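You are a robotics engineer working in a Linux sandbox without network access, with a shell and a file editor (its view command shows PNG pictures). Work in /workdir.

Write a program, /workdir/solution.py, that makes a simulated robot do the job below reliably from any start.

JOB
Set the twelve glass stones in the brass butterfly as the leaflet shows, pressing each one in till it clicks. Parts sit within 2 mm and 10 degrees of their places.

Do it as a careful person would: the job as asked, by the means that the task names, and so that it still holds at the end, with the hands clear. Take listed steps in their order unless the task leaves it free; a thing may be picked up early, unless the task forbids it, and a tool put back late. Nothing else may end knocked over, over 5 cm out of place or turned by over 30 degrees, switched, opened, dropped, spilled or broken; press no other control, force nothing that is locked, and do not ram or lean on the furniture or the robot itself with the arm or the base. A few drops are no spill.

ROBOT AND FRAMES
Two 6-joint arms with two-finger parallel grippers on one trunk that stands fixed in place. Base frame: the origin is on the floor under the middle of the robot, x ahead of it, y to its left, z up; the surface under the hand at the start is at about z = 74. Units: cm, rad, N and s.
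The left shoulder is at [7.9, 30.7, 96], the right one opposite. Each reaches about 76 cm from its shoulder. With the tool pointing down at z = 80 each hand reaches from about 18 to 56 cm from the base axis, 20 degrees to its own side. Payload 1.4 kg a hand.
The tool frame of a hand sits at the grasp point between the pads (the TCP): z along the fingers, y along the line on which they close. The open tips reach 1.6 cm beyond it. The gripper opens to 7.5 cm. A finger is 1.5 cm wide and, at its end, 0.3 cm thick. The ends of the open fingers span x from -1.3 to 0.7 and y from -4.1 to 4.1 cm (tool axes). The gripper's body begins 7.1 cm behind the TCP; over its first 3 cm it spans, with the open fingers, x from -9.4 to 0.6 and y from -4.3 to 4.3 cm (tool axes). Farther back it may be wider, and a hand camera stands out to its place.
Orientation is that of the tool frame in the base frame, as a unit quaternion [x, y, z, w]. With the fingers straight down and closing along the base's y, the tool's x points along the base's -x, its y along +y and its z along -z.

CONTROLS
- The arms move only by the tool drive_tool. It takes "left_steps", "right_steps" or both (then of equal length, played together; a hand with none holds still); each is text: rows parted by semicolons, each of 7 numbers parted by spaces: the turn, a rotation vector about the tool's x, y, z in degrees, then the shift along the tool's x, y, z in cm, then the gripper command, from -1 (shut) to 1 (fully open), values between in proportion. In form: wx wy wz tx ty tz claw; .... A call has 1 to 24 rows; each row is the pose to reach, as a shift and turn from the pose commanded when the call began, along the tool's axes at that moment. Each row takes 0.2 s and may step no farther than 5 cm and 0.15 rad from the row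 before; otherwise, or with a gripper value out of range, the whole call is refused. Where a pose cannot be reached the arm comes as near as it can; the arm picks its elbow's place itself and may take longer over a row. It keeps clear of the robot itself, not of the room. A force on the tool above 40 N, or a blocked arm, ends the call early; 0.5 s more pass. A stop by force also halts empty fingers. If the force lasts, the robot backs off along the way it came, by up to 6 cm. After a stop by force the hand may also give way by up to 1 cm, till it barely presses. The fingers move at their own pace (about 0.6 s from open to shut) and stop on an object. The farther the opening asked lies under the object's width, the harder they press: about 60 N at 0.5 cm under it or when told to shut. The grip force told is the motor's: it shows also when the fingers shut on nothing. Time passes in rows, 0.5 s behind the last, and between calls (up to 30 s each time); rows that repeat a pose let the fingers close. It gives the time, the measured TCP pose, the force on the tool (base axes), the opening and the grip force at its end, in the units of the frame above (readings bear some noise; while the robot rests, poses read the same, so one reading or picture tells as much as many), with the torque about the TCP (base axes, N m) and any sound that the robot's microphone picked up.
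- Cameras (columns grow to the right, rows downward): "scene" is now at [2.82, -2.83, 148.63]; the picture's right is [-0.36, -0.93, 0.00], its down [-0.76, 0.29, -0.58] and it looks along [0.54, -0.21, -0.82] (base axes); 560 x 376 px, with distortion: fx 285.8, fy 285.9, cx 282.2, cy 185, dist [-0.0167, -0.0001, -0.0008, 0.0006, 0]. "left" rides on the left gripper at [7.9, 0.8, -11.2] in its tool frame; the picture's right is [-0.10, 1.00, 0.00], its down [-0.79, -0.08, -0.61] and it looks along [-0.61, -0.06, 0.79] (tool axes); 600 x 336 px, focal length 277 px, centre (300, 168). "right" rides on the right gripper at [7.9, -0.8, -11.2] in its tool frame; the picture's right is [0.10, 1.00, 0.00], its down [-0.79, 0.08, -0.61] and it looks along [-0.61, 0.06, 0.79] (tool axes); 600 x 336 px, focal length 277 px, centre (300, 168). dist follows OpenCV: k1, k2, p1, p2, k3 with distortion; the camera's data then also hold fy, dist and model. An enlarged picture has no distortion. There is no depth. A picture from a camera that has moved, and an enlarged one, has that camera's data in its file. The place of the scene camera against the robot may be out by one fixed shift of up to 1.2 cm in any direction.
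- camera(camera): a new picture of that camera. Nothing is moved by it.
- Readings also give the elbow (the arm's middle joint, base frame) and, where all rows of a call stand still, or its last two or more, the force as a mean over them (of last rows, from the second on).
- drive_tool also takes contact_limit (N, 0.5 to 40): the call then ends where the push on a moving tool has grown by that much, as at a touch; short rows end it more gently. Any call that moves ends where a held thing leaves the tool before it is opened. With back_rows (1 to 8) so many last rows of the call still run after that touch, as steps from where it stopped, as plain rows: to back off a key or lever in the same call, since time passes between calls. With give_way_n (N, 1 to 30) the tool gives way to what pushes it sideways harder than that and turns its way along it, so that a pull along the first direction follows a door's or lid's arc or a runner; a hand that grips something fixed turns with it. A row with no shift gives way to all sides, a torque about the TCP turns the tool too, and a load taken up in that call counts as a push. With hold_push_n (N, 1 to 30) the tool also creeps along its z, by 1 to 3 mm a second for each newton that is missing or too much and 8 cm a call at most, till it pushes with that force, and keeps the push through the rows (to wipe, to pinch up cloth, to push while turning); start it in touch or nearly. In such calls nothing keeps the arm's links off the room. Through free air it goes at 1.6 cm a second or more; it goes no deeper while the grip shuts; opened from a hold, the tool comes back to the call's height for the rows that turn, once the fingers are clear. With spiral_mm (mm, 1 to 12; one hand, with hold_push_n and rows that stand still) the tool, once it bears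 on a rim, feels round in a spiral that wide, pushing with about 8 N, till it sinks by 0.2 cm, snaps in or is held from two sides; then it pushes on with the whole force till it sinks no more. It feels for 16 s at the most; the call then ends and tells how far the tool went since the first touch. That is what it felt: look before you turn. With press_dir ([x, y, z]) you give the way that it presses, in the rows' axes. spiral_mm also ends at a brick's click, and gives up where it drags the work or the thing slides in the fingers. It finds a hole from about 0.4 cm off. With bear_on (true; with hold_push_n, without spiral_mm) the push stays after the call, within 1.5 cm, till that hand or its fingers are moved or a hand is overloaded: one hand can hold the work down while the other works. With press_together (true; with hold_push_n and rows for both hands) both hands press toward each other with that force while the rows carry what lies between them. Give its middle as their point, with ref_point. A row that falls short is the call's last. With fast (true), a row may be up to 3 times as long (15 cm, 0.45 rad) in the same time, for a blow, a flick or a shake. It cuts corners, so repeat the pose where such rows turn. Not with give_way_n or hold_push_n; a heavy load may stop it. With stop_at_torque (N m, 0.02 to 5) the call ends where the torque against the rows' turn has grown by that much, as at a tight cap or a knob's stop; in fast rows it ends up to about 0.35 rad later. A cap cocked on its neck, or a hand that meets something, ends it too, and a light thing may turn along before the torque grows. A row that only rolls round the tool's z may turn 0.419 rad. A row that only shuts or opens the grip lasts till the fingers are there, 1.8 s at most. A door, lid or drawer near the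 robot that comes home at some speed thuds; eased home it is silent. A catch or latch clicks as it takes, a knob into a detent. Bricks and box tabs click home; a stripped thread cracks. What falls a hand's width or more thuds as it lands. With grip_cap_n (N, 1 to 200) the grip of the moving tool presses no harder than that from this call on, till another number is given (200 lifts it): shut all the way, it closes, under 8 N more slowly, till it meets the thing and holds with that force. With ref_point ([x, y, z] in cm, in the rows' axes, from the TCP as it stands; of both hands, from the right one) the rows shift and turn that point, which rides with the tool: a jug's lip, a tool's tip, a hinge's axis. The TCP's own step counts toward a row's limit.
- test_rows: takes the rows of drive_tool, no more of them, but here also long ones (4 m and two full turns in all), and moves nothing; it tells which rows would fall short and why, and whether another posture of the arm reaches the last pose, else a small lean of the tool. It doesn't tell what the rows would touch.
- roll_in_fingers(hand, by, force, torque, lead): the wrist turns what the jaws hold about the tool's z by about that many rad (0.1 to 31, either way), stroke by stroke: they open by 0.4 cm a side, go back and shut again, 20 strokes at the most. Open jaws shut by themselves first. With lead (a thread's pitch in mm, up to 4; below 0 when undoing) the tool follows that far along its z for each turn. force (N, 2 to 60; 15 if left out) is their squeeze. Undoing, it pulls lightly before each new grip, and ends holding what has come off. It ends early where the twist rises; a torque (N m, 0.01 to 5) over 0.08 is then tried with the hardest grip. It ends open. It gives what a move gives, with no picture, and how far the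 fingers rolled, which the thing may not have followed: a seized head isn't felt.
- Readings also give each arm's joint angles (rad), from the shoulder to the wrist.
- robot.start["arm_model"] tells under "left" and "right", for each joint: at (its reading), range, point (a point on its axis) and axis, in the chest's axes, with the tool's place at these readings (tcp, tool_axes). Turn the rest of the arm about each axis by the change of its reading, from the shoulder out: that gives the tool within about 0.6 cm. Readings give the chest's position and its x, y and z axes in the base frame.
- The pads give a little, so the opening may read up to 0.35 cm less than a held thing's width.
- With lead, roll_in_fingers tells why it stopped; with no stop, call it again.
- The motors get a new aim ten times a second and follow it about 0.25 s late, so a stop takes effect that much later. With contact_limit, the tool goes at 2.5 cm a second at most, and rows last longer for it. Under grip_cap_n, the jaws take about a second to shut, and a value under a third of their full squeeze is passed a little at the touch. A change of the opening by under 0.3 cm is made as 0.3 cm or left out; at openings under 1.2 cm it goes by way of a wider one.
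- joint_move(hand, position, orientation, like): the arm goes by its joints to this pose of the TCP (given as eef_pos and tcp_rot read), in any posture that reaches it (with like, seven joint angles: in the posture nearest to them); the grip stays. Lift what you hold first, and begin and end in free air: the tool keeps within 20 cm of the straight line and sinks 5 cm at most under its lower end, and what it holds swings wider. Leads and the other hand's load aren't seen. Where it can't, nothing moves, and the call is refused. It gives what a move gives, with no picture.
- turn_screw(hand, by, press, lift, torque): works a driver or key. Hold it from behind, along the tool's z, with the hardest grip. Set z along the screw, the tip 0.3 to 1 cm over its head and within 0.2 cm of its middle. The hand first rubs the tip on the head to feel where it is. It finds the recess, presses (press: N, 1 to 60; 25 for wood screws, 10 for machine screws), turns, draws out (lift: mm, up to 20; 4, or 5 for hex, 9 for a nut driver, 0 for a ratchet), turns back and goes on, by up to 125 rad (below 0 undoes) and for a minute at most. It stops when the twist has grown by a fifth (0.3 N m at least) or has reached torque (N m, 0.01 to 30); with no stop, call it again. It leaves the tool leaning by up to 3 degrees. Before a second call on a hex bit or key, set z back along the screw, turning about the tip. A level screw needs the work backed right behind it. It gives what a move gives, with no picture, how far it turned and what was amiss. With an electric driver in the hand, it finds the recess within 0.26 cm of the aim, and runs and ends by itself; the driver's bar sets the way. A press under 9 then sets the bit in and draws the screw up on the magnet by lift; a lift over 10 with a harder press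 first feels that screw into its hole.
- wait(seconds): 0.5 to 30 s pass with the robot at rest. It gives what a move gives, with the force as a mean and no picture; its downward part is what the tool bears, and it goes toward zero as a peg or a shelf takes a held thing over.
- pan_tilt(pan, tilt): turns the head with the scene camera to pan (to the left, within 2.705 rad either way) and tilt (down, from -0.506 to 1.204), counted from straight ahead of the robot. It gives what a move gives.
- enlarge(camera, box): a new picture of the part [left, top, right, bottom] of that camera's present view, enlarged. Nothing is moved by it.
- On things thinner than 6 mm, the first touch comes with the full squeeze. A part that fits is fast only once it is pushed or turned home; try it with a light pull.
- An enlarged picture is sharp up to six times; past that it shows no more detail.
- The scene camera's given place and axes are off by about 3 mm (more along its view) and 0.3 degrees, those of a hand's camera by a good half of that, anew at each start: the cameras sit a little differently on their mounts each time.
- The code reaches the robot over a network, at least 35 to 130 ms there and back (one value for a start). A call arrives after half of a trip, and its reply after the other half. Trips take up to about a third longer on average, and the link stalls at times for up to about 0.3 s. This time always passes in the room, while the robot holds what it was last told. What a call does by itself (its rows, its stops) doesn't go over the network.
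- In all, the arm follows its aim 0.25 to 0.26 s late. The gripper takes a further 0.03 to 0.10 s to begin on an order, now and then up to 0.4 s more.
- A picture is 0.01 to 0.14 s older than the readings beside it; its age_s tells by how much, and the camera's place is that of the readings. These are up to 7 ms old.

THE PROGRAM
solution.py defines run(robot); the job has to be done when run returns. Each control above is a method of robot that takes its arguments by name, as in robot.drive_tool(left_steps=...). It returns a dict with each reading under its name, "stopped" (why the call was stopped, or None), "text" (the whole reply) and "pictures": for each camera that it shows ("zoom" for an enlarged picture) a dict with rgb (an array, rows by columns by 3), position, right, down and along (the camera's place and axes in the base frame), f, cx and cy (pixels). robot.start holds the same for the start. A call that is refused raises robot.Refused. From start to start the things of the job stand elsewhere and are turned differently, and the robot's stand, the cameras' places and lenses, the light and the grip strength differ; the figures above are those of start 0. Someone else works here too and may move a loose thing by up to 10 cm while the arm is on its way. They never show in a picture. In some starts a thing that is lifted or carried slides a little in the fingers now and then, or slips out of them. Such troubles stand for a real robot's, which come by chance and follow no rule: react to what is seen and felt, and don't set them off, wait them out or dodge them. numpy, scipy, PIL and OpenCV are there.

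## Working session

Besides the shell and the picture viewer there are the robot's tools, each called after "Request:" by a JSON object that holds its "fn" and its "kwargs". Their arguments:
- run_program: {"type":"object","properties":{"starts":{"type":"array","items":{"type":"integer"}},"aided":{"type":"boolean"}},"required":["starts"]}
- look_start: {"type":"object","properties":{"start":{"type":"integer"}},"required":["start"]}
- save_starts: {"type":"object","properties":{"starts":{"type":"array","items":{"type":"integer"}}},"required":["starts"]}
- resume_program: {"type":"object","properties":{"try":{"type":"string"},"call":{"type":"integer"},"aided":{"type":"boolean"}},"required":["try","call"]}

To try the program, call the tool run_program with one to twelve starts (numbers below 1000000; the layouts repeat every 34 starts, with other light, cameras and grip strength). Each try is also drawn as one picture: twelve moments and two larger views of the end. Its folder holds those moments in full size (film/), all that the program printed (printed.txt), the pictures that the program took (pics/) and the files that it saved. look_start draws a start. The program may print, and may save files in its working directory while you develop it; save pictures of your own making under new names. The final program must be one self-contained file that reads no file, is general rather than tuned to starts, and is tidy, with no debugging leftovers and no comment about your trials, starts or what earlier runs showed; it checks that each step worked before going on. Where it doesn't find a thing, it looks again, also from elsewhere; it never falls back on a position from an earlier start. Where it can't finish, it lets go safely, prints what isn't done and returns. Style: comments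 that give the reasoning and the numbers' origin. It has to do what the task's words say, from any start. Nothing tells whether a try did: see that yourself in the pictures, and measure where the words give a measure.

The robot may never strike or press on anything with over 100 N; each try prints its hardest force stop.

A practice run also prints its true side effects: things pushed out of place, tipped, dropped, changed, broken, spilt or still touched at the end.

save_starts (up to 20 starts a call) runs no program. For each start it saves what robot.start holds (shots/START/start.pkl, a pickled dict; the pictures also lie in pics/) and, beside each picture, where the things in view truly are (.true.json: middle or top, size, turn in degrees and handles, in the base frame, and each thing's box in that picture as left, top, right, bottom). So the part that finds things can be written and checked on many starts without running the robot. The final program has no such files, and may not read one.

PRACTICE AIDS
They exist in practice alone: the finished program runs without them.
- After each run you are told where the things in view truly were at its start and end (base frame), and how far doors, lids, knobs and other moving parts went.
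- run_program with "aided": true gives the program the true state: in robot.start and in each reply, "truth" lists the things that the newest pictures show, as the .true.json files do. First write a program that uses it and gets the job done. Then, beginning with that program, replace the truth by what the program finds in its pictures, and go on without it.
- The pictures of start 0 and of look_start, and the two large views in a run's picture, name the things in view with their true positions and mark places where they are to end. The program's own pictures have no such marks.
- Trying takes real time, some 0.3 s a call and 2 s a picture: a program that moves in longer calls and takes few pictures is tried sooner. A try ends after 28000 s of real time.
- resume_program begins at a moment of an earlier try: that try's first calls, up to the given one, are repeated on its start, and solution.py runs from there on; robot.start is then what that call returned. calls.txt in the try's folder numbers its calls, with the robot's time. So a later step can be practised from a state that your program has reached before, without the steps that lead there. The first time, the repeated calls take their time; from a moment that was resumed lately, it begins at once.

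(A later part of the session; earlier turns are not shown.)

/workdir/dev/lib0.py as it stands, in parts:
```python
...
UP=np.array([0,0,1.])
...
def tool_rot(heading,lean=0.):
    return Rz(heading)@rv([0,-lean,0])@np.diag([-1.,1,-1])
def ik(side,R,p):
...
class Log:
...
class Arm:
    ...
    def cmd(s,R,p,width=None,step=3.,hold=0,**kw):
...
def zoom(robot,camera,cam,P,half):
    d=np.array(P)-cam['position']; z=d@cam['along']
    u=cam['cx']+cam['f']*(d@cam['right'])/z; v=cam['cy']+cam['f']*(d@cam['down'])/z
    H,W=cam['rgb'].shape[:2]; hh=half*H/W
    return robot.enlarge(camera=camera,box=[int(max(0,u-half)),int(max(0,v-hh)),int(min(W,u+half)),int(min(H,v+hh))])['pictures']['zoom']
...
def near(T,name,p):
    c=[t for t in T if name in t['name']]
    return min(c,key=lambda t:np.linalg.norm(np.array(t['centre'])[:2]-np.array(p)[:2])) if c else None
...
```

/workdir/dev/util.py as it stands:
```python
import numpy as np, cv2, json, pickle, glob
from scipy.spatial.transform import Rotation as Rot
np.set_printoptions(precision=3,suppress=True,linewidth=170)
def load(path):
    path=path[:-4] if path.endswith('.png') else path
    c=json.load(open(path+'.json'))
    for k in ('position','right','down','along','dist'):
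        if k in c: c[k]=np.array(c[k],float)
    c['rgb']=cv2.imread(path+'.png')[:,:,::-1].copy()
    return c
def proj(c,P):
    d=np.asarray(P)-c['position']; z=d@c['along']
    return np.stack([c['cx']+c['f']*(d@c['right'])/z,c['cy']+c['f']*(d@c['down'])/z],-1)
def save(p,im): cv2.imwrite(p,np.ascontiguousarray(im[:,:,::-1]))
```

Request:
{"fn": "run_program", "kwargs": {"starts": [11,8]}}

```text
start 11: the program crashed; ended at 69 s after 39 calls; force stops 0; side effects: none; picture: runs/007_start11/film.png
truly, at the start (base frame, cm): brass butterfly middle [56.2, -18.3, 74.3], turned -93.0 degrees; oval purple stone middle [26.8, -20.9, 74.7], turned 118.0 degrees; long black stone middle [41.3, -6.8, 75.5], turned 140.0 degrees; large round blue stone middle [35.8, 2.8, 75.2], turned 3.0 degrees; large round blue stone middle [29.9, 8.9, 74.7], turned 104.0 degrees; square pink stone middle [55.6, 4.4, 74.7], turned -110.0 degrees; square pink stone middle [31.9, -23.7, 75.5], turned 86.0 degrees; medium round red stone middle [49.3, -36.9, 74.7], turned -42.0 degrees; medium round red stone middle [42.1, -40.6, 74.7], turned -84.0 degrees; six-sided green stone middle [33.0, -5.9, 75.5], turned -143.0 degrees; six-sided green stone middle [42.1, -14.2, 75.5], turned 12.0 degrees; small round white stone middle [47.9, -41.1, 74.7], turned 107.0 degrees; beige bead board middle [36.8, -16.0, 74.4], turned -93.0 degrees; brass candle holder middle [38.7, 12.5, 75.6], turned -90.0 degrees; daisy figure middle [44.7, 12.5, 77.1], turned -90.0 degrees; brass candle holder middle [38.7, 17.8, 75.6], turned -90.0 degrees
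truly, at the end (base frame, cm): brass butterfly middle [56.2, -18.3, 74.3], turned -93.0 degrees; oval purple stone middle [26.8, -20.9, 74.7], turned 118.0 degrees; long black stone middle [41.3, -6.8, 75.5], turned 140.0 degrees; large round blue stone middle [35.8, 2.8, 75.2], turned 3.0 degrees; large round blue stone middle [29.9, 8.9, 74.7], turned 104.0 degrees; square pink stone middle [55.6, 4.4, 74.7], turned -110.0 degrees; square pink stone middle [31.9, -23.7, 75.5], turned 86.0 degrees; medium round red stone middle [49.3, -36.9, 74.7], turned -42.0 degrees; medium round red stone middle [42.1, -40.6, 74.7], turned -84.0 degrees; six-sided green stone middle [33.0, -5.9, 75.5], turned -143.0 degrees; six-sided green stone middle [42.1, -14.2, 75.5], turned 12.0 degrees; small round white stone middle [47.9, -41.1, 74.7], turned 107.0 degrees; small round white stone middle [52.7, -13.4, 75.0], turned 165.0 degrees; beige bead board middle [36.8, -16.0, 74.4], turned -93.0 degrees; butterfly leaflet middle [78.1, -21.9, 87.3], turned -92.0 degrees; brass candle holder middle [38.7, 12.5, 75.6], turned -90.0 degrees
q [ 0.26  0.87  1.29  0.73 -0.01  0.05]
fast mean [5.51 4.06 8.64] sd mm [1.31 0.64 2.16] q [  3. -14.  -8.  -6.   6.   5.] [ 1.1  5.4 10.2  8.6  1.8  2. ] creep [-0.1 -0.1  0. ]
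slow mean [5.36 3.85 8.25] sd mm [0.99 0.87 1.05] q [  2. -14.  -6.  -8.   6.   6.] [1.8 3.3 5.6 4.2 2.3 2.7] creep [-0.7 -0.8 -0.5]
vslow mean [2.11 3.39 5.85] sd mm [1.03 0.47 0.64] q [  3. -12.  -1.  -3.   5.   8.] [0.8 1.3 3.2 4.1 2.2 1.8] creep [ 0.1 -0.1 -0.1]
half mean [3.39 3.53 7.16] sd mm [0.95 0.94 1.38] q [  4. -15.  -1.  -7.   2.   6.] [1.9 2.8 6.2 5.1 2.5 2.6] creep [-0.1 -0.1  0.1]
Traceback (most recent call last):
  File "solution.py", line 101, in run
    A.rows(P); E.append(A.p-p); Q.append(ik('right',A.R,A.p)-q); out.append((robot.n,R0,p))
    ~~~~~~^^^
  File "solution.py", line 43, in rows
    r=s.robot.drive_tool(**{s.side+'_steps':t},**kw); s.take(r)
  File "solution.py", line 30, in g
    r=f(**k); s.n+=1
Refused: row 2 steps farther than a row can; nothing moved

start 8: the program crashed; ended at 72 s after 39 calls; force stops 0; side effects: none; picture: runs/007_start8/film.png
truly, at the start (base frame, cm): brass butterfly middle [55.1, -25.2, 74.3], turned 87.0 degrees; oval purple stone middle [48.9, -5.1, 74.7], turned -28.0 degrees; long black stone middle [26.0, -29.7, 74.6], turned 44.0 degrees; large round blue stone middle [53.2, 2.9, 74.7], turned 107.0 degrees; large round blue stone middle [56.5, -5.3, 74.7], turned -105.0 degrees; square pink stone middle [33.4, -19.9, 75.5], turned -34.0 degrees; square pink stone middle [43.5, -5.7, 74.7], turned -41.0 degrees; medium round red stone middle [39.9, -7.7, 75.0], turned -170.0 degrees; medium round red stone middle [47.5, 6.0, 74.7], turned -127.0 degrees; six-sided green stone middle [32.9, -46.1, 74.7], turned -176.0 degrees; six-sided green stone middle [49.0, -28.3, 75.0], turned -175.0 degrees; small round white stone middle [32.8, 7.5, 74.7], turned -55.0 degrees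; small round white stone middle [28.8, 8.3, 74.7], turned 24.0 degrees; brass candle holder middle [38.7, 33.4, 75.6], turned -90.0 degrees; ladybird figure middle [44.7, 33.4, 77.4], turned -90.0 degrees; brass candle holder middle [38.7, 28.1, 75.6], turned -90.0 degrees
truly, at the end (base frame, cm): brass butterfly middle [55.1, -25.2, 74.3], turned 87.0 degrees; oval purple stone middle [48.9, -5.1, 74.7], turned -28.0 degrees; long black stone middle [26.0, -29.7, 74.6], turned 44.0 degrees; large round blue stone middle [53.2, 2.9, 74.7], turned 107.0 degrees; large round blue stone middle [56.5, -5.3, 74.7], turned -105.0 degrees; square pink stone middle [33.4, -19.9, 75.5], turned -34.0 degrees; square pink stone middle [43.5, -5.7, 74.7], turned -41.0 degrees; medium round red stone middle [39.9, -7.7, 75.0], turned -170.0 degrees; medium round red stone middle [47.5, 6.0, 74.7], turned -127.0 degrees; six-sided green stone middle [49.0, -28.3, 75.0], turned -175.0 degrees; small round white stone middle [32.8, 7.5, 74.7], turned -55.0 degrees; small round white stone middle [28.8, 8.3, 74.7], turned 24.0 degrees; beige bead board middle [33.4, -14.7, 74.4], turned -88.0 degrees; brass candle holder middle [38.7, 33.4, 75.6], turned -90.0 degrees; ladybird figure middle [44.7, 33.4, 77.4], turned -90.0 degrees; brass candle holder middle [38.7, 28.1, 75.6], turned -90.0 degrees
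q [ 0.26  0.87  1.29  0.73 -0.01  0.05]
fast mean [4.89 5.67 8.76] sd mm [1.31 0.91 1.74] q [  6. -14.  -8.  -5.   8.   7.] [1.4 2.9 6.6 3.7 2.2 1.8] creep [-1.   0.1 -1. ]
slow mean [4.87 5.43 8.85] sd mm [1.34 0.54 1.28] q [  5. -16.  -4.  -9.   8.   7.] [0.7 1.2 3.7 2.6 2.  1.9] creep [-0.1 -0.1 -0.3]
vslow mean [3.03 3.94 6.87] sd mm [0.67 0.64 0.6 ] q [  3. -13.  -3.  -4.   6.   9.] [1.  1.9 3.7 4.1 2.3 2. ] creep [-0.1  0.  -0.1]
half mean [3.49 3.34 7.22] sd mm [0.98 0.54 1.03] q [  2. -13.  -4.  -4.   6.   4.] [1.2 2.8 5.3 4.2 1.  2.4] creep [-0.1 -0.3 -0.4]
Traceback (most recent call last):
  File "solution.py", line 101, in run
    A.rows(P); E.append(A.p-p); Q.append(ik('right',A.R,A.p)-q); out.append((robot.n,R0,p))
    ~~~~~~^^^
  File "solution.py", line 43, in rows
    r=s.robot.drive_tool(**{s.side+'_steps':t},**kw); s.take(r)
  File "solution.py", line 30, in g
    r=f(**k); s.n+=1
Refused: row 2 steps farther than a row can; nothing moved
```

```bash
cd /workdir; ls runs/006_start11/pics | head -16 | tr '\n' ' '; python3 - <<'EOF'
import sys; sys.path.insert(0,'dev')
from util import *
from scipy import ndimage as ni
from scipy.optimize import minimize
acc=0;w=0
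S=50
xs=(np.arange(28*S)+.5)/S-14; ys=11-(np.arange(22*S)+.5)/S
X,Y=np.meshgrid(xs,ys); a=np.radians(-93)
P=np.stack([56.2+X*np.cos(a)-Y*np.sin(a),-18.3+X*np.sin(a)+Y*np.cos(a),0*X+74.35],-1)
for f in sorted(glob.glob('runs/006_start11/pics/*zoom.png'))[:2]:
    c=load(f); uv=(proj(c,P)-.5).astype(np.float32)
    im=cv2.remap(c['rgb'],uv[...,0],uv[...,1],cv2.INTER_CUBIC).astype(float)
    m=(uv[...,0]>2)&(uv[...,0]<557)&(uv[...,1]>2)&(uv[...,1]<372)
    acc=acc+im*m[...,None]; w=w+m[...,None]
im=(acc/np.maximum(w,1)); rg=(im[...,0]+im[...,1])/2
m=((rg-im[...,2])/(rg+15)>.45).astype(np.uint8)
m=ni.binary_fill_holes(m); 
# remove the side wall seen towards the camera
d=np.array([56.2,-18.3])-c['position'][:2]; d=d/74*.35; d=np.array([d[0]*np.cos(a)+d[1]*np.sin(a),-d[0]*np.sin(a)+d[1]*np.cos(a)]); print(d)
m=m&(ni.shift(m.astype(float),(-d[1]*S,d[0]*S),order=1)>.5)
m=cv2.morphologyEx(m.astype(np.uint8),cv2.MORPH_OPEN,cv2.getStructuringElement(cv2.MORPH_ELLIPSE,(21,21)))
cn=max(cv2.findContours(m,cv2.RETR_EXTERNAL,cv2.CHAIN_APPROX_NONE)[0],key=len)[:,0].astype(float)
pts=np.c_[(cn[:,0]+.5)/S-14,11-(cn[:,1]+.5)/S]
from scipy.spatial import cKDTree
def tf(x): 
    c,s=np.cos(x[1]),np.sin(x[1]); q=(pts-[x[0],0])@np.array([[c,s],[-s,c]]); return q
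x=minimize(lambda x:np.mean(np.minimum(cKDTree(tf(x)).query(tf(x)*[-1,1])[0],.3)**2),[0,0],method='Nelder-Mead',options=dict(initial_simplex=[[0,0],[.3,0],[0,.01]])); print(x.x,x.fun**.5)
q=tf(x.x); print(q.min(0),q.max(0)); q[:,1]-=q[:,1].min()+9.4; q*=24.3/np.ptp(q[:,0])
h=q[q[:,0]>0]; i=np.argmax(np.linalg.norm(np.diff(np.r_[h,h[:1]],axis=0),axis=1)); h=np.roll(h,-i-1,0)
h=ni.gaussian_filter1d(h,4,axis=0,mode='nearest')
ap=cv2.approxPolyDP((h*1000).astype(np.int32)[:,None],35,False)[:,0]/1000
print(len(ap),np.round(ap,2).tolist()); np.save('dev/outline0.npy',ap)
EOF
```

```text
000_left.json 000_left.png 000_right.json 000_right.png 000_scene.json 000_scene.png 005_scene.json 005_scene.png 006_zoom.json 006_zoom.png 007_zoom.json 007_zoom.png 010_right.json 010_right.png 011_zoom.json 011_zoom.png [0.062 0.257]
[ 0.261 -0.001] 0.03346431641558735
[-12.006  -9.017] [11.995  9.26 ]
66 [[0.03, -6.87], [0.3, -6.74], [0.48, -6.55], [0.8, -5.93], [1.04, -5.24], [1.14, -5.13], [1.26, -5.12], [1.45, -5.28], [2.16, -6.54], [2.96, -7.61], [3.7, -8.35], [4.35, -8.83], [4.92, -9.15], [5.4, -9.34], [5.97, -9.48], [6.42, -9.51], [6.84, -9.46], [7.37, -9.31], [7.86, -9.06], [8.5, -8.54], [9.12, -7.74], [9.37, -7.23], [9.48, -6.83], [9.54, -6.42], [9.54, -5.69], [9.34, -4.66], [8.95, -3.63], [8.38, -2.76], [8.04, -2.38], [7.44, -1.85], [6.41, -1.22], [6.34, -1.09], [6.42, -0.74], [6.57, -0.66], [7.88, -0.37], [9.67, 0.14], [10.24, 0.42], [10.92, 0.97], [11.46, 1.72], [11.87, 2.71], [12.1, 4.16], [12.14, 5.22], [12.06, 6.55], [11.85, 7.45], [11.66, 7.89], [11.4, 8.28], [10.99, 8.6], [10.63, 8.77], [10.04, 8.92], [8.93, 8.9], [7.71, 8.64], [6.8, 8.33], [5.22, 7.55], [3.9, 6.67], [3.06, 5.92], [2.38, 5.15], [1.54, 3.81], [1.31, 3.61], [1.17, 3.63], [1.06, 3.75], [0.72, 4.93], [0.78, 5.33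], [0.92, 5.72], [0.86, 6.18], [0.47, 6.71], [0.05, 6.78]]
```

```bash
cd /workdir; cat > dev/e5.py <<'EOF'
def run(robot):
    robot=Log(robot)
    A=Arm(robot,'right'); L=Arm(robot,'left')
    L.cmd(tool_rot(1.1),[18,55,98]); A.cmd(tool_rot(-1.1),[18,-55,98],width=5)
    robot.pan_tilt(pan=-.22,tilt=1.0)
    r=robot.camera(camera='scene'); cam=r['pictures']['scene']; T=r['truth']; idx=[]
    for x in (31,57):
        for y in (-38,-12,14): zoom(robot,'scene',cam,[x,y,74],cam['f']*.25); idx.append(('tile',robot.n,None))
    b=near(T,'butterfly',[0,0]); zoom(robot,'scene',cam,b['centre'],cam['f']*.19); idx.append(('fly',robot.n,b))
    S=[t for t in T if 'stone' in t['name']]
    for t in S: zoom(robot,'scene',cam,t['centre'],46); idx.append(('scene',robot.n,t))
    rng=np.random.default_rng(int(b['centre'][0]*10))
    A.cmd(tool_rot(0),[30,-30,90])
    for t in S:
        P=np.array(t['centre'])
        if P[1]>6: continue
        for k in range(50):
            h=np.arctan2(P[1]+30,P[0]-6)+rng.uniform(-.7,.7); R=tool_rot(h,np.radians(rng.uniform(0,20+k)))
            p=P-R@[0,0,1.6]+2.8*UP-1.5*R[:,2]+.8*R[:,0]; q=ik('right',R,p)
            if q is not None and q[2]>.6 and abs(q[3])<1.45 and q[2]<2.9: break
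        else: continue
        A.cmd(A.Rc,A.pc+[0,0,3]); A.cmd(R,p+[0,0,3]); A.cmd(R,p)
        c=robot.camera(camera='right')['pictures']['right']; idx.append(('full',robot.n,t))
        zoom(robot,'right',c,P,75); idx.append(('hand',robot.n,t))
    A.cmd(A.Rc,A.pc+[0,0,6])
    pickle.dump((idx,T),open('idx.pkl','wb')); robot.save()
EOF
cat dev/lib0.py dev/e5.py > solution.py
```

```text
(no output)
```

Request:
{"fn": "run_program", "kwargs": {"starts": [3,5,6,9,10,17,27,29,30,15], "aided": true}}

```text
start 3: the program ran to its end; ended at 53 s after 69 calls; force stops 0; side effects: none; picture: runs/008_start3/film.png
truly, at the start (base frame, cm): brass butterfly middle [46.0, -6.2, 74.3], turned 178.0 degrees; oval purple stone middle [21.4, 1.5, 75.5], turned 34.0 degrees; long black stone middle [47.6, -12.9, 74.6], turned 2.0 degrees; large round blue stone middle [30.4, 13.7, 74.7], turned -49.0 degrees; large round blue stone middle [23.2, -17.0, 75.5], turned -75.0 degrees; square pink stone middle [50.2, -11.6, 75.3], turned -27.0 degrees; square pink stone middle [38.8, -2.2, 75.0], turned -58.0 degrees; medium round red stone middle [33.7, -19.6, 74.7], turned 81.0 degrees; medium round red stone middle [36.2, -15.3, 75.0], turned 85.0 degrees; six-sided green stone middle [47.3, 6.7, 74.7], turned -64.0 degrees; small round white stone middle [37.8, 5.7, 74.7], turned -164.0 degrees; small round white stone middle [47.8, -24.5, 74.7], turned 154.0 degrees; daisy figure middle [34.7, 22.5, 77.1], turned -90.0 degrees; cream candle middle [40.7, 22.5, 77.9], turned -90.0 degrees; brass candle holder middle [28.7, 22.5, 75.6], turned -90.0 degrees; fir figure middle [34.7, 27.8, 77.5], turned -90.0 degrees
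truly, at the end (base frame, cm): brass butterfly middle [46.0, -6.2, 74.3], turned 178.0 degrees; oval purple stone middle [24.1, -4.5, 75.5], turned 35.0 degrees; long black stone middle [47.6, -12.9, 74.6], turned 2.0 degrees; large round blue stone middle [30.4, 13.7, 74.7], turned -49.0 degrees; large round blue stone middle [23.2, -17.0, 75.5], turned -75.0 degrees; square pink stone middle [50.2, -11.6, 75.3], turned -27.0 degrees; square pink stone middle [38.8, -2.2, 75.0], turned -58.0 degrees; medium round red stone middle [33.7, -19.6, 74.7], turned 81.0 degrees; medium round red stone middle [36.2, -15.3, 75.0], turned 85.0 degrees; six-sided green stone middle [47.3, 6.7, 74.7], turned -64.0 degrees; small round white stone middle [37.8, 5.7, 74.7], turned -164.0 degrees; small round white stone middle [47.8, -24.5, 74.7], turned 154.0 degrees; bracelet box middle [34.7, -39.5, 74.9], turned -4.0 degrees; beige bead board middle [24.3, -11.4, 74.4], turned -92.0 degrees; brass candle holder middle [28.7, 38.4, 75.6], turned -90.0 degrees; daisy centre plate middle [37.7, 56.0, 75.0], turned -90.0 degrees
truly, parts that move: pink mailer left wall top turns from 90 (shut) to 0 (open) degrees: -0 at the start, -0 to -0 on the way, -0 at the end; pink mailer left outer wall turns from 90 (shut) to 0 (open) degrees: -0 at the start, -0 to -0 on the way, -0 at the end; pink mailer left inner wall turns from 90 (shut) to 0 (open) degrees: -0 at the start, -0 to -0 on the way, -0 at the end; pink mailer front wall turns from 90 (shut) to 0 (open) degrees: 0 at the start, 0 to 0 on the way, 0 at the end; pink mailer left front ear turns from 90 (shut) to 0 (open) degrees: -0 at the start, -0 to -0 on the way, -0 at the end

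start 5: the program ran to its end; ended at 51 s after 75 calls; force stops 0; side effects: none; picture: runs/008_start5/film.png
truly, at the start (base frame, cm): brass butterfly middle [55.5, 3.8, 74.3], turned -105.0 degrees; oval purple stone middle [61.6, -7.2, 75.1], turned -135.0 degrees; long black stone middle [57.9, -15.5, 74.7], turned 158.0 degrees; large round blue stone middle [27.3, -24.6, 75.1], turned -169.0 degrees; large round blue stone middle [53.2, -8.7, 74.7], turned -64.0 degrees; square pink stone middle [25.6, -16.4, 74.7], turned -101.0 degrees; square pink stone middle [31.5, 23.9, 74.7], turned 22.0 degrees; medium round red stone middle [27.7, -11.5, 75.0], turned 133.0 degrees; medium round red stone middle [45.7, -3.7, 74.9], turned -167.0 degrees; six-sided green stone middle [40.0, 14.5, 74.7], turned 55.0 degrees; six-sided green stone middle [27.7, -3.7, 75.1], turned 145.0 degrees; small round white stone middle [46.1, -15.0, 74.7], turned 22.0 degrees; small round white stone middle [53.9, -15.0, 74.7], turned -88.0 degrees; brass candle holder middle [38.7, 22.5, 75.6], turned -90.0 degrees; daisy figure middle [44.7, 22.5, 77.1], turned -90.0 degrees; brass candle holder middle [38.7, 27.8, 75.6], turned -90.0 degrees
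truly, at the end (base frame, cm): brass butterfly middle [55.5, 3.8, 74.3], turned -105.0 degrees; oval purple stone middle [61.6, -7.2, 75.1], turned -135.0 degrees; long black stone middle [57.9, -15.5, 74.7], turned 158.0 degrees; large round blue stone middle [27.3, -24.6, 75.1], turned -169.0 degrees; large round blue stone middle [53.2, -8.7, 74.7], turned -64.0 degrees; square pink stone middle [25.6, -16.4, 74.7], turned -101.0 degrees; square pink stone middle [31.5, 23.9, 74.7], turned 22.0 degrees; medium round red stone middle [27.7, -11.5, 75.0], turned 133.0 degrees; medium round red stone middle [45.7, -3.7, 74.9], turned -167.0 degrees; six-sided green stone middle [40.0, 14.5, 74.7], turned 55.0 degrees; six-sided green stone middle [27.7, -3.7, 75.1], turned 145.0 degrees; small round white stone middle [46.1, -15.0, 74.7], turned 22.0 degrees; small round white stone middle [53.9, -15.0, 74.7], turned -88.0 degrees; beige bead board middle [34.6, -9.4, 74.4], turned -91.0 degrees; bracelet box middle [44.7, -39.5, 74.9], turned -4.0 degrees; butterfly leaflet middle [80.9, -16.4, 87.3], turned -86.0 degrees
truly, parts that move: pink mailer left outer wall turns from 90 (shut) to 0 (open) degrees: -0 at the start, -0 to -0 on the way, -0 at the end; pink mailer left inner wall turns from 90 (shut) to 0 (open) degrees: -0 at the start, -0 to -0 on the way, -0 at the end; pink mailer left front ear turns from 90 (shut) to 0 (open) degrees: -0 at the start, -0 to -0 on the way, -0 at the end; pink mailer front wall turns from 90 (shut) to 0 (open) degrees: 0 at the start, 0 to 0 on the way, 0 at the end

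start 6: the program ran to its end; ended at 62 s after 85 calls; force stops 0; side effects: none; picture: runs/008_start6/film.png
truly, at the start (base frame, cm): brass butterfly middle [63.4, -20.3, 74.3], turned 90.0 degrees; oval purple stone middle [34.5, -41.9, 74.7], turned -145.0 degrees; long black stone middle [66.0, -13.2, 75.0], turned 1.0 degrees; large round blue stone middle [40.5, -22.8, 75.5], turned 169.0 degrees; large round blue stone middle [32.2, -21.6, 74.7], turned -10.0 degrees; square pink stone middle [49.4, 1.7, 75.1], turned 25.0 degrees; square pink stone middle [50.9, -19.6, 74.7], turned 155.0 degrees; medium round red stone middle [30.8, -7.3, 74.7], turned -2.0 degrees; medium round red stone middle [40.1, -36.2, 74.7], turned -163.0 degrees; six-sided green stone middle [44.2, -31.6, 75.5], turned -173.0 degrees; six-sided green stone middle [63.9, -19.5, 75.3], turned 41.0 degrees; small round white stone middle [60.3, -15.2, 75.0], turned -52.0 degrees; small round white stone middle [55.9, -22.4, 74.7], turned -117.0 degrees; beige bead board middle [42.1, -14.0, 74.4], turned -90.0 degrees; brass candle holder middle [43.7, 12.5, 75.6], turned -90.0 degrees; daisy figure middle [49.7, 12.5, 77.1], turned -90.0 degrees
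truly, at the end (base frame, cm): brass butterfly middle [63.4, -20.3, 74.3], turned 90.0 degrees; oval purple stone middle [32.3, -33.3, 74.7], turned -145.0 degrees; long black stone middle [66.0, -13.2, 75.0], turned 1.0 degrees; large round blue stone middle [40.5, -22.8, 75.5], turned 169.0 degrees; large round blue stone middle [32.2, -21.6, 74.7], turned -10.0 degrees; square pink stone middle [49.4, 1.7, 75.1], turned 25.0 degrees; square pink stone middle [50.9, -19.6, 74.7], turned 155.0 degrees; medium round red stone middle [30.8, -7.3, 74.7], turned -2.0 degrees; medium round red stone middle [40.1, -36.2, 74.7], turned -163.0 degrees; six-sided green stone middle [44.2, -31.6, 75.5], turned -173.0 degrees; six-sided green stone middle [63.9, -19.5, 75.3], turned 41.0 degrees; small round white stone middle [60.3, -15.2, 75.0], turned -52.0 degrees; small round white stone middle [55.9, -22.4, 74.7], turned -117.0 degrees; beige bead board middle [42.1, -14.0, 74.4], turned -90.0 degrees; bracelet box middle [49.7, -49.5, 74.9], turned -4.0 degrees; butterfly leaflet middle [87.5, -14.8, 87.3], turned -88.0 degrees
truly, parts that move: pink mailer left front ear turns from 90 (shut) to 0 (open) degrees: -0 at the start, -0 to -0 on the way, -0 at the end; pink mailer left inner wall turns from 90 (shut) to 0 (open) degrees: -0 at the start, -0 to -0 on the way, -0 at the end; pink mailer left wall top turns from 90 (shut) to 0 (open) degrees: -0 at the start, -0 to -0 on the way, -0 at the end

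start 9: the program ran to its end; ended at 52 s after 80 calls; force stops 0; side effects: none; picture: runs/008_start9/film.png
truly, at the start (base frame, cm): brass butterfly middle [45.1, -26.8, 74.3], turned 95.0 degrees; oval purple stone middle [48.7, -9.0, 74.7], turned -1.0 degrees; long black stone middle [47.1, -16.9, 74.9], turned 20.0 degrees; large round blue stone middle [46.3, -0.7, 74.7], turned 66.0 degrees; large round blue stone middle [41.3, -23.2, 75.4], turned -45.0 degrees; square pink stone middle [35.1, -5.2, 74.7], turned -27.0 degrees; square pink stone middle [32.0, -28.7, 74.7], turned -41.0 degrees; medium round red stone middle [33.5, -22.6, 74.7], turned -49.0 degrees; medium round red stone middle [29.9, -39.0, 74.7], turned 97.0 degrees; six-sided green stone middle [34.9, 10.6, 74.7], turned 107.0 degrees; six-sided green stone middle [43.4, -9.2, 74.7], turned 19.0 degrees; small round white stone middle [26.1, 0.8, 75.5], turned -57.0 degrees; small round white stone middle [40.5, -3.6, 74.7], turned -92.0 degrees; ladybird figure middle [34.7, 33.4, 77.4], turned -90.0 degrees; brass candle holder middle [28.7, 33.4, 75.6], turned -90.0 degrees; cream candle middle [40.7, 33.4, 77.9], turned -90.0 degrees
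truly, at the end (base frame, cm): brass butterfly middle [45.1, -26.8, 74.3], turned 95.0 degrees; oval purple stone middle [48.7, -9.0, 74.7], turned -1.0 degrees; long black stone middle [47.1, -16.9, 74.9], turned 20.0 degrees; large round blue stone middle [46.3, -0.7, 74.7], turned 66.0 degrees; large round blue stone middle [41.3, -23.2, 75.4], turned -45.0 degrees; square pink stone middle [35.1, -5.2, 74.7], turned -27.0 degrees; square pink stone middle [32.0, -28.7, 74.7], turned -41.0 degrees; medium round red stone middle [33.5, -22.6, 74.7], turned -49.0 degrees; six-sided green stone middle [34.9, 10.6, 74.7], turned 107.0 degrees; six-sided green stone middle [43.4, -9.2, 74.7], turned 19.0 degrees; small round white stone middle [26.1, 0.8, 75.5], turned -57.0 degrees; small round white stone middle [40.5, -3.6, 74.7], turned -92.0 degrees; beige bead board middle [22.7, -9.7, 74.4], turned -90.0 degrees; cream candle middle [40.7, 17.5, 77.9], turned -90.0 degrees; daisy figure middle [34.7, 17.5, 77.1], turned -90.0 degrees; brass candle holder middle [28.7, 17.5, 75.6], turned -90.0 degrees
truly, parts that move: pink mailer left wall top turns from 90 (shut) to 0 (open) degrees: -0 at the start, -0 to -0 on the way, -0 at the end; pink mailer left inner wall turns from 90 (shut) to 0 (open) degrees: -0 at the start, -0 to -0 on the way, -0 at the end; pink mailer left outer wall turns from 90 (shut) to 0 (open) degrees: -0 at the start, -0 to -0 on the way, -0 at the end; pink mailer left front ear turns from 90 (shut) to 0 (open) degrees: -0 at the start, -0 to -0 on the way, -0 at the end

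start 10: the program ran to its end; ended at 49 s after 70 calls; force stops 0; side effects: none; picture: runs/008_start10/film.png
truly, at the start (base frame, cm): brass butterfly middle [60.4, 0.0, 74.3], turned -98.0 degrees; oval purple stone middle [36.5, 27.1, 74.7], turned -130.0 degrees; long black stone middle [60.9, 3.0, 75.0], turned -107.0 degrees; large round blue stone middle [32.1, -3.3, 74.7], turned 149.0 degrees; large round blue stone middle [39.8, -24.1, 74.7], turned -12.0 degrees; square pink stone middle [49.8, -10.9, 74.7], turned 63.0 degrees; square pink stone middle [44.1, 20.4, 75.5], turned -92.0 degrees; medium round red stone middle [60.7, 9.2, 75.1], turned -67.0 degrees; medium round red stone middle [33.8, -11.0, 75.0], turned 31.0 degrees; six-sided green stone middle [51.7, 5.5, 74.9], turned 151.0 degrees; six-sided green stone middle [51.6, -17.8, 74.7], turned 17.0 degrees; small round white stone middle [45.8, -13.3, 75.5], turned 39.0 degrees; small round white stone middle [60.4, -3.5, 75.0], turned -134.0 degrees; beige bead board middle [39.8, 3.0, 74.4], turned -87.0 degrees; brass candle holder middle [43.7, 32.5, 75.6], turned -90.0 degrees; daisy figure middle [49.7, 32.5, 77.1], turned -90.0 degrees
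truly, at the end (base frame, cm): brass butterfly middle [60.4, 0.0, 74.3], turned -98.0 degrees; oval purple stone middle [36.5, 27.1, 74.7], turned -130.0 degrees; long black stone middle [60.9, 3.0, 75.0], turned -107.0 degrees; large round blue stone middle [32.1, -3.3, 74.7], turned 149.0 degrees; large round blue stone middle [39.8, -24.1, 74.7], turned -12.0 degrees; square pink stone middle [49.8, -10.9, 74.7], turned 63.0 degrees; square pink stone middle [44.1, 20.4, 75.5], turned -92.0 degrees; medium round red stone middle [60.7, 9.2, 75.1], turned -67.0 degrees; medium round red stone middle [33.8, -11.0, 75.0], turned 31.0 degrees; six-sided green stone middle [51.7, 5.5, 74.9], turned 151.0 degrees; six-sided green stone middle [51.6, -17.8, 74.7], turned 17.0 degrees; small round white stone middle [45.8, -13.3, 75.5], turned 39.0 degrees; small round white stone middle [60.4, -3.5, 75.0], turned -134.0 degrees; beige bead board middle [39.8, 3.0, 74.4], turned -87.0 degrees; butterfly leaflet middle [84.5, -5.7, 87.3], turned -87.0 degrees; bracelet box middle [49.7, -29.5, 74.9], turned -4.0 degrees
truly, parts that move: pink mailer left front ear turns from 90 (shut) to 0 (open) degrees: -0 at the start, -0 to -0 on the way, -0 at the end; pink mailer front wall turns from 90 (shut) to 0 (open) degrees: 0 at the start, 0 to 0 on the way, 0 at the end; pink mailer right front ear turns from 90 (shut) to 0 (open) degrees: -0 at the start, -0 to -0 on the way, -0 at the end; pink mailer left inner wall turns from 90 (shut) to 0 (open) degrees: -0 at the start, -0 to -0 on the way, -0 at the end; pink mailer left wall top turns from 90 (shut) to 0 (open) degrees: -0 at the start, -0 to -0 on the way, -0 at the end; pink mailer left outer wall turns from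 90 (shut) to 0 (open) degrees: -0 at the start, -0 to -0 on the way, -0 at the end

start 17: the program ran to its end; ended at 53 s after 80 calls; force stops 0; side effects: none; picture: runs/008_start17/film.png
truly, at the start (base frame, cm): brass butterfly middle [55.9, -7.1, 74.3], turned -95.0 degrees; oval purple stone middle [35.0, -34.6, 74.7], turned -155.0 degrees; long black stone middle [53.3, -14.7, 75.0], turned 139.0 degrees; large round blue stone middle [52.9, 12.8, 74.7], turned 160.0 degrees; large round blue stone middle [60.2, -27.3, 74.7], turned 10.0 degrees; square pink stone middle [46.9, -11.5, 75.0], turned -30.0 degrees; square pink stone middle [40.3, -6.7, 75.5], turned -16.0 degrees; medium round red stone middle [45.9, -7.8, 74.9], turned 37.0 degrees; medium round red stone middle [27.4, -3.3, 74.7], turned -168.0 degrees; six-sided green stone middle [42.4, -2.6, 74.7], turned -147.0 degrees; six-sided green stone middle [56.7, -5.2, 75.0], turned 161.0 degrees; small round white stone middle [27.2, -10.7, 74.7], turned -100.0 degrees; small round white stone middle [36.5, -4.3, 75.5], turned -77.0 degrees; beige bead board middle [34.7, -8.0, 74.4], turned -90.0 degrees; brass candle holder middle [38.7, 22.5, 75.6], turned -90.0 degrees; daisy figure middle [44.7, 22.5, 77.1], turned -90.0 degrees
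truly, at the end (base frame, cm): brass butterfly middle [55.9, -7.1, 74.3], turned -95.0 degrees; oval purple stone middle [35.0, -34.6, 74.7], turned -155.0 degrees; long black stone middle [53.3, -14.7, 75.0], turned 139.0 degrees; large round blue stone middle [52.9, 12.8, 74.7], turned 160.0 degrees; large round blue stone middle [60.2, -27.3, 74.7], turned 10.0 degrees; square pink stone middle [46.9, -11.5, 75.0], turned -30.0 degrees; square pink stone middle [40.3, -6.7, 75.5], turned -16.0 degrees; medium round red stone middle [45.9, -7.8, 74.9], turned 37.0 degrees; medium round red stone middle [27.4, -3.3, 74.7], turned -168.0 degrees; six-sided green stone middle [42.4, -2.6, 74.7], turned -147.0 degrees; six-sided green stone middle [56.7, -5.2, 75.0], turned 161.0 degrees; small round white stone middle [27.2, -10.7, 74.7], turned -100.0 degrees; small round white stone middle [36.5, -4.3, 75.5], turned -77.0 degrees; beige bead board middle [34.7, -8.0, 74.4], turned -90.0 degrees; brass candle holder middle [38.7, 22.5, 75.6], turned -90.0 degrees; daisy figure middle [44.7, 22.5, 77.1], turned -90.0 degrees
truly, parts that move: pink mailer front wall turns from 90 (shut) to 0 (open) degrees: 0 at the start, 0 to 0 on the way, 0 at the end; pink mailer left wall top turns from 90 (shut) to 0 (open) degrees: -0 at the start, -0 to -0 on the way, -0 at the end; pink mailer left inner wall turns from 90 (shut) to 0 (open) degrees: -0 at the start, -0 to -0 on the way, -0 at the end; pink mailer left front ear turns from 90 (shut) to 0 (open) degrees: -0 at the start, -0 to -0 on the way, -0 at the end

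start 27: the program ran to its end; ended at 43 s after 65 calls; force stops 0; side effects: none; picture: runs/008_start27/film.png
truly, at the start (base frame, cm): brass butterfly middle [58.1, 4.8, 74.3], turned -84.0 degrees; oval purple stone middle [36.3, 4.3, 75.5], turned 155.0 degrees; long black stone middle [47.9, -1.5, 74.7], turned 164.0 degrees; large round blue stone middle [31.9, -8.7, 74.7], turned -131.0 degrees; large round blue stone middle [46.1, 25.3, 74.7], turned -22.0 degrees; square pink stone middle [53.8, -12.4, 74.7], turned -159.0 degrees; square pink stone middle [36.0, 24.8, 74.7], turned 107.0 degrees; medium round red stone middle [59.5, 19.7, 74.7], turned 76.0 degrees; medium round red stone middle [31.0, 10.0, 74.7], turned -165.0 degrees; six-sided green stone middle [47.2, 2.0, 74.7], turned -32.0 degrees; six-sided green stone middle [60.7, -16.2, 74.7], turned -98.0 degrees; small round white stone middle [63.7, -6.1, 75.0], turned -66.0 degrees; small round white stone middle [37.1, -11.5, 75.5], turned 7.0 degrees; bracelet box middle [49.7, -29.5, 74.9], turned -4.0 degrees; beige bead board middle [39.7, 2.0, 74.4], turned -90.0 degrees; brass candle holder middle [43.7, 32.5, 75.6], turned -90.0 degrees
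truly, at the end (base frame, cm): brass butterfly middle [58.1, 4.8, 74.3], turned -84.0 degrees; oval purple stone middle [36.3, 4.3, 75.5], turned 155.0 degrees; long black stone middle [47.9, -1.5, 74.7], turned 164.0 degrees; large round blue stone middle [31.9, -8.7, 74.7], turned -131.0 degrees; large round blue stone middle [46.1, 25.3, 74.7], turned -22.0 degrees; square pink stone middle [53.8, -12.4, 74.7], turned -159.0 degrees; square pink stone middle [36.0, 24.8, 74.7], turned 107.0 degrees; medium round red stone middle [59.5, 19.7, 74.7], turned 76.0 degrees; medium round red stone middle [31.0, 10.0, 74.7], turned -165.0 degrees; six-sided green stone middle [47.2, 2.0, 74.7], turned -32.0 degrees; six-sided green stone middle [60.7, -16.2, 74.7], turned -98.0 degrees; small round white stone middle [63.7, -6.1, 75.0], turned -66.0 degrees; small round white stone middle [37.1, -11.5, 75.5], turned 7.0 degrees; beige bead board middle [39.7, 2.0, 74.4], turned -90.0 degrees; bracelet box middle [49.7, -29.5, 74.9], turned -4.0 degrees; pink mailer left inner wall middle [44.7, -39.6, 74.1], turned to -0.0 degrees (shut 90.0, open 0.0)
truly, parts that move: pink mailer left inner wall turns from 90 (shut) to 0 (open) degrees: -0 at the start, -0 to -0 on the way, -0 at the end; pink mailer left front ear turns from 90 (shut) to 0 (open) degrees: -0 at the start, -0 to -0 on the way, -0 at the end; pink mailer front wall turns from 90 (shut) to 0 (open) degrees: 0 at the start, 0 to 0 on the way, 0 at the end; pink mailer right front ear turns from 90 (shut) to 0 (open) degrees: -0 at the start, -0 to -0 on the way, -0 at the end; pink mailer left wall top turns from 90 (shut) to 0 (open) degrees: -0 at the start, -0 to -0 on the way, -0 at the end

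start 29: the program ran to its end; ended at 60 s after 85 calls; force stops 0; side effects: none; picture: runs/008_start29/film.png
truly, at the start (base frame, cm): brass butterfly middle [53.9, -13.0, 74.3], turned -100.0 degrees; oval purple stone middle [45.0, -3.8, 74.8], turned 85.0 degrees; long black stone middle [41.5, 3.5, 74.7], turned -104.0 degrees; large round blue stone middle [38.3, -5.0, 75.5], turned 68.0 degrees; large round blue stone middle [27.1, -25.0, 75.5], turned 156.0 degrees; square pink stone middle [54.8, -20.3, 75.3], turned -59.0 degrees; square pink stone middle [42.7, -11.9, 74.7], turned 170.0 degrees; medium round red stone middle [44.8, -22.7, 74.7], turned -111.0 degrees; medium round red stone middle [58.0, -6.1, 75.4], turned 29.0 degrees; six-sided green stone middle [30.0, -13.2, 75.5], turned 92.0 degrees; six-sided green stone middle [29.5, -43.6, 74.7], turned 123.0 degrees; small round white stone middle [34.8, -36.5, 75.5], turned 36.0 degrees; small round white stone middle [35.3, -13.1, 75.5], turned -171.0 degrees; beige bead board middle [32.4, -21.8, 74.4], turned -91.0 degrees; bracelet box middle [44.7, -44.5, 74.9], turned -4.0 degrees; brass candle holder middle [38.7, 17.5, 75.6], turned -90.0 degrees
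truly, at the end (base frame, cm): brass butterfly middle [53.9, -13.0, 74.3], turned -100.0 degrees; oval purple stone middle [45.0, -3.8, 74.8], turned 85.0 degrees; long black stone middle [41.5, 3.5, 74.7], turned -104.0 degrees; large round blue stone middle [38.3, -5.0, 75.5], turned 68.0 degrees; large round blue stone middle [27.1, -25.0, 75.5], turned 156.0 degrees; square pink stone middle [54.8, -20.3, 75.3], turned -59.0 degrees; square pink stone middle [42.7, -11.9, 74.7], turned 170.0 degrees; medium round red stone middle [44.8, -22.7, 74.7], turned -111.0 degrees; medium round red stone middle [58.0, -6.1, 75.4], turned 29.0 degrees; six-sided green stone middle [30.0, -13.2, 75.5], turned 92.0 degrees; six-sided green stone middle [29.5, -43.6, 74.7], turned 123.0 degrees; small round white stone middle [35.3, -13.1, 75.5], turned -171.0 degrees; beige bead board middle [32.4, -21.8, 74.4], turned -91.0 degrees; bracelet box middle [44.7, -44.5, 74.9], turned -4.0 degrees; brass candle holder middle [38.7, 17.5, 75.6], turned -90.0 degrees; daisy figure middle [44.7, 17.5, 77.1], turned -90.0 degrees
truly, parts that move: pink mailer left inner wall turns from 90 (shut) to 0 (open) degrees: -0 at the start, -0 to -0 on the way, -0 at the end; pink mailer left front ear turns from 90 (shut) to 0 (open) degrees: -0 at the start, -0 to -0 on the way, -0 at the end; pink mailer left wall top turns from 90 (shut) to 0 (open) degrees: -0 at the start, -0 to -0 on the way, -0 at the end

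start 30: the program ran to its end; ended at 57 s after 80 calls; force stops 0; side effects: none; picture: runs/008_start30/film.png
truly, at the start (base frame, cm): brass butterfly middle [59.5, -7.7, 74.3], turned 83.0 degrees; oval purple stone middle [49.6, -11.9, 74.8], turned 43.0 degrees; long black stone middle [36.2, -39.2, 74.7], turned -146.0 degrees; large round blue stone middle [39.0, -19.3, 75.5], turned -168.0 degrees; large round blue stone middle [49.8, 10.8, 74.7], turned -63.0 degrees; square pink stone middle [56.7, -3.0, 75.3], turned -117.0 degrees; square pink stone middle [34.2, -2.2, 75.5], turned -81.0 degrees; medium round red stone middle [45.1, -1.5, 74.9], turned 100.0 degrees; medium round red stone middle [66.1, -36.7, 74.7], turned -148.0 degrees; six-sided green stone middle [43.8, -32.2, 75.5], turned 124.0 degrees; six-sided green stone middle [54.3, -14.0, 75.3], turned -179.0 degrees; small round white stone middle [37.6, -32.9, 75.5], turned -86.0 degrees; small round white stone middle [57.2, -25.7, 74.7], turned 76.0 degrees; brass candle holder middle [43.7, 17.5, 75.6], turned -90.0 degrees; beige bead board middle [38.5, -15.0, 74.4], turned -86.0 degrees; daisy figure middle [49.7, 17.5, 77.1], turned -90.0 degrees
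truly, at the end (base frame, cm): brass butterfly middle [59.5, -7.7, 74.3], turned 83.0 degrees; oval purple stone middle [49.6, -11.9, 74.8], turned 43.0 degrees; long black stone middle [36.2, -39.2, 74.7], turned -146.0 degrees; large round blue stone middle [39.0, -19.3, 75.5], turned -168.0 degrees; large round blue stone middle [49.8, 10.8, 74.7], turned -63.0 degrees; square pink stone middle [56.7, -3.0, 75.3], turned -117.0 degrees; square pink stone middle [34.2, -2.2, 75.5], turned -81.0 degrees; medium round red stone middle [45.1, -1.5, 74.9], turned 100.0 degrees; medium round red stone middle [66.1, -36.7, 74.7], turned -148.0 degrees; six-sided green stone middle [43.8, -32.2, 75.5], turned 124.0 degrees; six-sided green stone middle [54.3, -14.0, 75.3], turned -179.0 degrees; small round white stone middle [37.6, -32.9, 75.5], turned -86.0 degrees; small round white stone middle [57.2, -25.7, 74.7], turned 76.0 degrees; bracelet box middle [49.7, -44.5, 74.9], turned -4.0 degrees; beige bead board middle [38.5, -15.0, 74.4], turned -86.0 degrees; butterfly leaflet middle [83.5, -22.1, 87.3], turned -85.0 degrees
truly, parts that move: pink mailer left front ear turns from 90 (shut) to 0 (open) degrees: -0 at the start, -0 to -0 on the way, -0 at the end; pink mailer left inner wall turns from 90 (shut) to 0 (open) degrees: -0 at the start, -0 to -0 on the way, -0 at the end; pink mailer left wall top turns from 90 (shut) to 0 (open) degrees: -0 at the start, -0 to -0 on the way, -0 at the end; pink mailer left lid wing turns from 90 (shut) to 0 (open) degrees: 0 at the start, 0 to 0 on the way, 0 at the end; pink mailer left back ear turns from 90 (shut) to 0 (open) degrees: 0 at the start, 0 to 0 on the way, 0 at the end

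start 15: the program ran to its end; ended at 60 s after 85 calls; force stops 0; side effects: none; picture: runs/008_start15/film.png
truly, at the start (base frame, cm): brass butterfly middle [55.1, -19.2, 74.3], turned 87.0 degrees; oval purple stone middle [60.9, -2.5, 74.7], turned -29.0 degrees; long black stone middle [40.8, -29.3, 74.7], turned -110.0 degrees; large round blue stone middle [42.6, -21.0, 74.7], turned 157.0 degrees; large round blue stone middle [50.0, -14.4, 75.3], turned 85.0 degrees; square pink stone middle [29.9, 4.4, 75.5], turned 160.0 degrees; square pink stone middle [29.6, -22.0, 75.5], turned -35.0 degrees; medium round red stone middle [55.1, 3.3, 74.7], turned -112.0 degrees; medium round red stone middle [56.1, -3.3, 74.7], turned -149.0 degrees; six-sided green stone middle [55.0, -8.5, 75.0], turned 117.0 degrees; six-sided green stone middle [27.4, -17.3, 75.2], turned 84.0 degrees; small round white stone middle [50.9, -2.7, 74.7], turned -124.0 degrees; small round white stone middle [48.4, -28.0, 75.0], turned -92.0 degrees; brass candle holder middle [38.7, 38.4, 75.6], turned -90.0 degrees; brass candle holder middle [38.7, 33.1, 75.6], turned -90.0 degrees; ladybird figure middle [44.7, 38.4, 77.4], turned -90.0 degrees
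truly, at the end (base frame, cm): brass butterfly middle [55.1, -19.2, 74.3], turned 87.0 degrees; oval purple stone middle [60.9, -2.5, 74.7], turned -29.0 degrees; long black stone middle [40.8, -29.3, 74.7], turned -110.0 degrees; large round blue stone middle [42.6, -21.0, 74.7], turned 157.0 degrees; large round blue stone middle [50.0, -14.4, 75.3], turned 85.0 degrees; square pink stone middle [29.9, 4.4, 75.5], turned 160.0 degrees; square pink stone middle [29.6, -22.0, 75.5], turned -35.0 degrees; medium round red stone middle [55.1, 3.3, 74.7], turned -112.0 degrees; medium round red stone middle [56.1, -3.3, 74.7], turned -149.0 degrees; six-sided green stone middle [55.0, -8.5, 75.0], turned 117.0 degrees; six-sided green stone middle [27.4, -17.3, 75.2], turned 84.0 degrees; small round white stone middle [50.9, -2.7, 74.7], turned -124.0 degrees; small round white stone middle [48.4, -28.0, 75.0], turned -92.0 degrees; bracelet box middle [44.7, -39.5, 74.9], turned -4.0 degrees; pink mailer left inner wall middle [39.7, -49.6, 74.1], turned to -0.0 degrees (shut 90.0, open 0.0); beige bead board middle [33.8, -7.6, 74.4], turned -89.0 degrees
truly, parts that move: pink mailer left inner wall turns from 90 (shut) to 0 (open) degrees: -0 at the start, -0 to -0 on the way, -0 at the end; pink mailer left front ear turns from 90 (shut) to 0 (open) degrees: -0 at the start, -0 to -0 on the way, -0 at the end; pink mailer front wall turns from 90 (shut) to 0 (open) degrees: 0 at the start, 0 to 0 on the way, 0 at the end; pink mailer left outer wall turns from 90 (shut) to 0 (open) degrees: -0 at the start, -0 to -0 on the way, -0 at the end; pink mailer left wall top turns from 90 (shut) to 0 (open) degrees: -0 at the start, -0 to -0 on the way, -0 at the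 end
```

```bash
cd /workdir; cat >> dev/util.py <<'EOF'
KINDS=['black','purple','blue','pink','red','green','white']
def kind(t): return [k for k in KINDS if k in t['name']][0]
def dataset(tag,runs=None):
    out=[]
    for d in runs or sorted(glob.glob('runs/008_start*')):
        idx,T=pickle.load(open(d+'/idx.pkl','rb')); L=pickle.load(open(d+'/log.pkl','rb'))
        files=sorted(f for f in glob.glob(d+'/pics/*.png') if '/000_' not in f)
        calls=[i+1 for i,l in enumerate(L) if l[3]]
        m=dict(zip(calls,files))
        out+=[(m[n],t) for k,n,t in idx if k==tag]
    return out
def sheet(ims,cols,path):
    h=max(i.shape[0] for i in ims); w=max(i.shape[1] for i in ims)
    W=np.zeros(((len(ims)+cols-1)//cols*h,cols*w,3),np.uint8)
    for k,i in enumerate(ims): W[k//cols*h:k//cols*h+i.shape[0],k%cols*w:k%cols*w+i.shape[1]]=i
    save(path,W)
def crop(im,uv,half,size):
    s=size/(2*half); M=np.array([[s,0,-(uv[0]-half)*s],[0,s,-(uv[1]-half)*s]])
    return cv2.warpAffine(np.ascontiguousarray(im).astype(np.uint8),M,(size,size),flags=cv2.INTER_CUBIC)
def text(im,t,y=12,c=(255,255,0)):
    cv2.putText(im,t,(2,y),0,.42,(0,0,0),3); cv2.putText(im,t,(2,y),0,.42,c,1); return im
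EOF
python3 - <<'EOF'
import sys; sys.path.insert(0,'dev')
from util import *
D=sorted(dataset('scene'),key=lambda d:(kind(d[1]),d[1]['tilt']))
ims=[]
for f,t in D:
    c=load(f); z=(np.array(t['centre'])-c['position'])@c['along']
    ims.append(text(crop(c['rgb'],proj(c,t['centre']),3*c['f']/z,128),'%s t%d'%(f.split('/')[1][9:],t['tilt'])))
sheet(ims,15,'v/a.png')
D=sorted(dataset('hand'),key=lambda d:(kind(d[1]),d[1]['tilt']))
ims=[]
for f,t in D:
    c=load(f); ims.append(text(crop(c['rgb'],[300,168],190,160),'%s t%d'%(f.split('/')[1][9:],t['tilt'])))
sheet(ims,12,'v/b.png')
EOF
```

```text
(no output)
```

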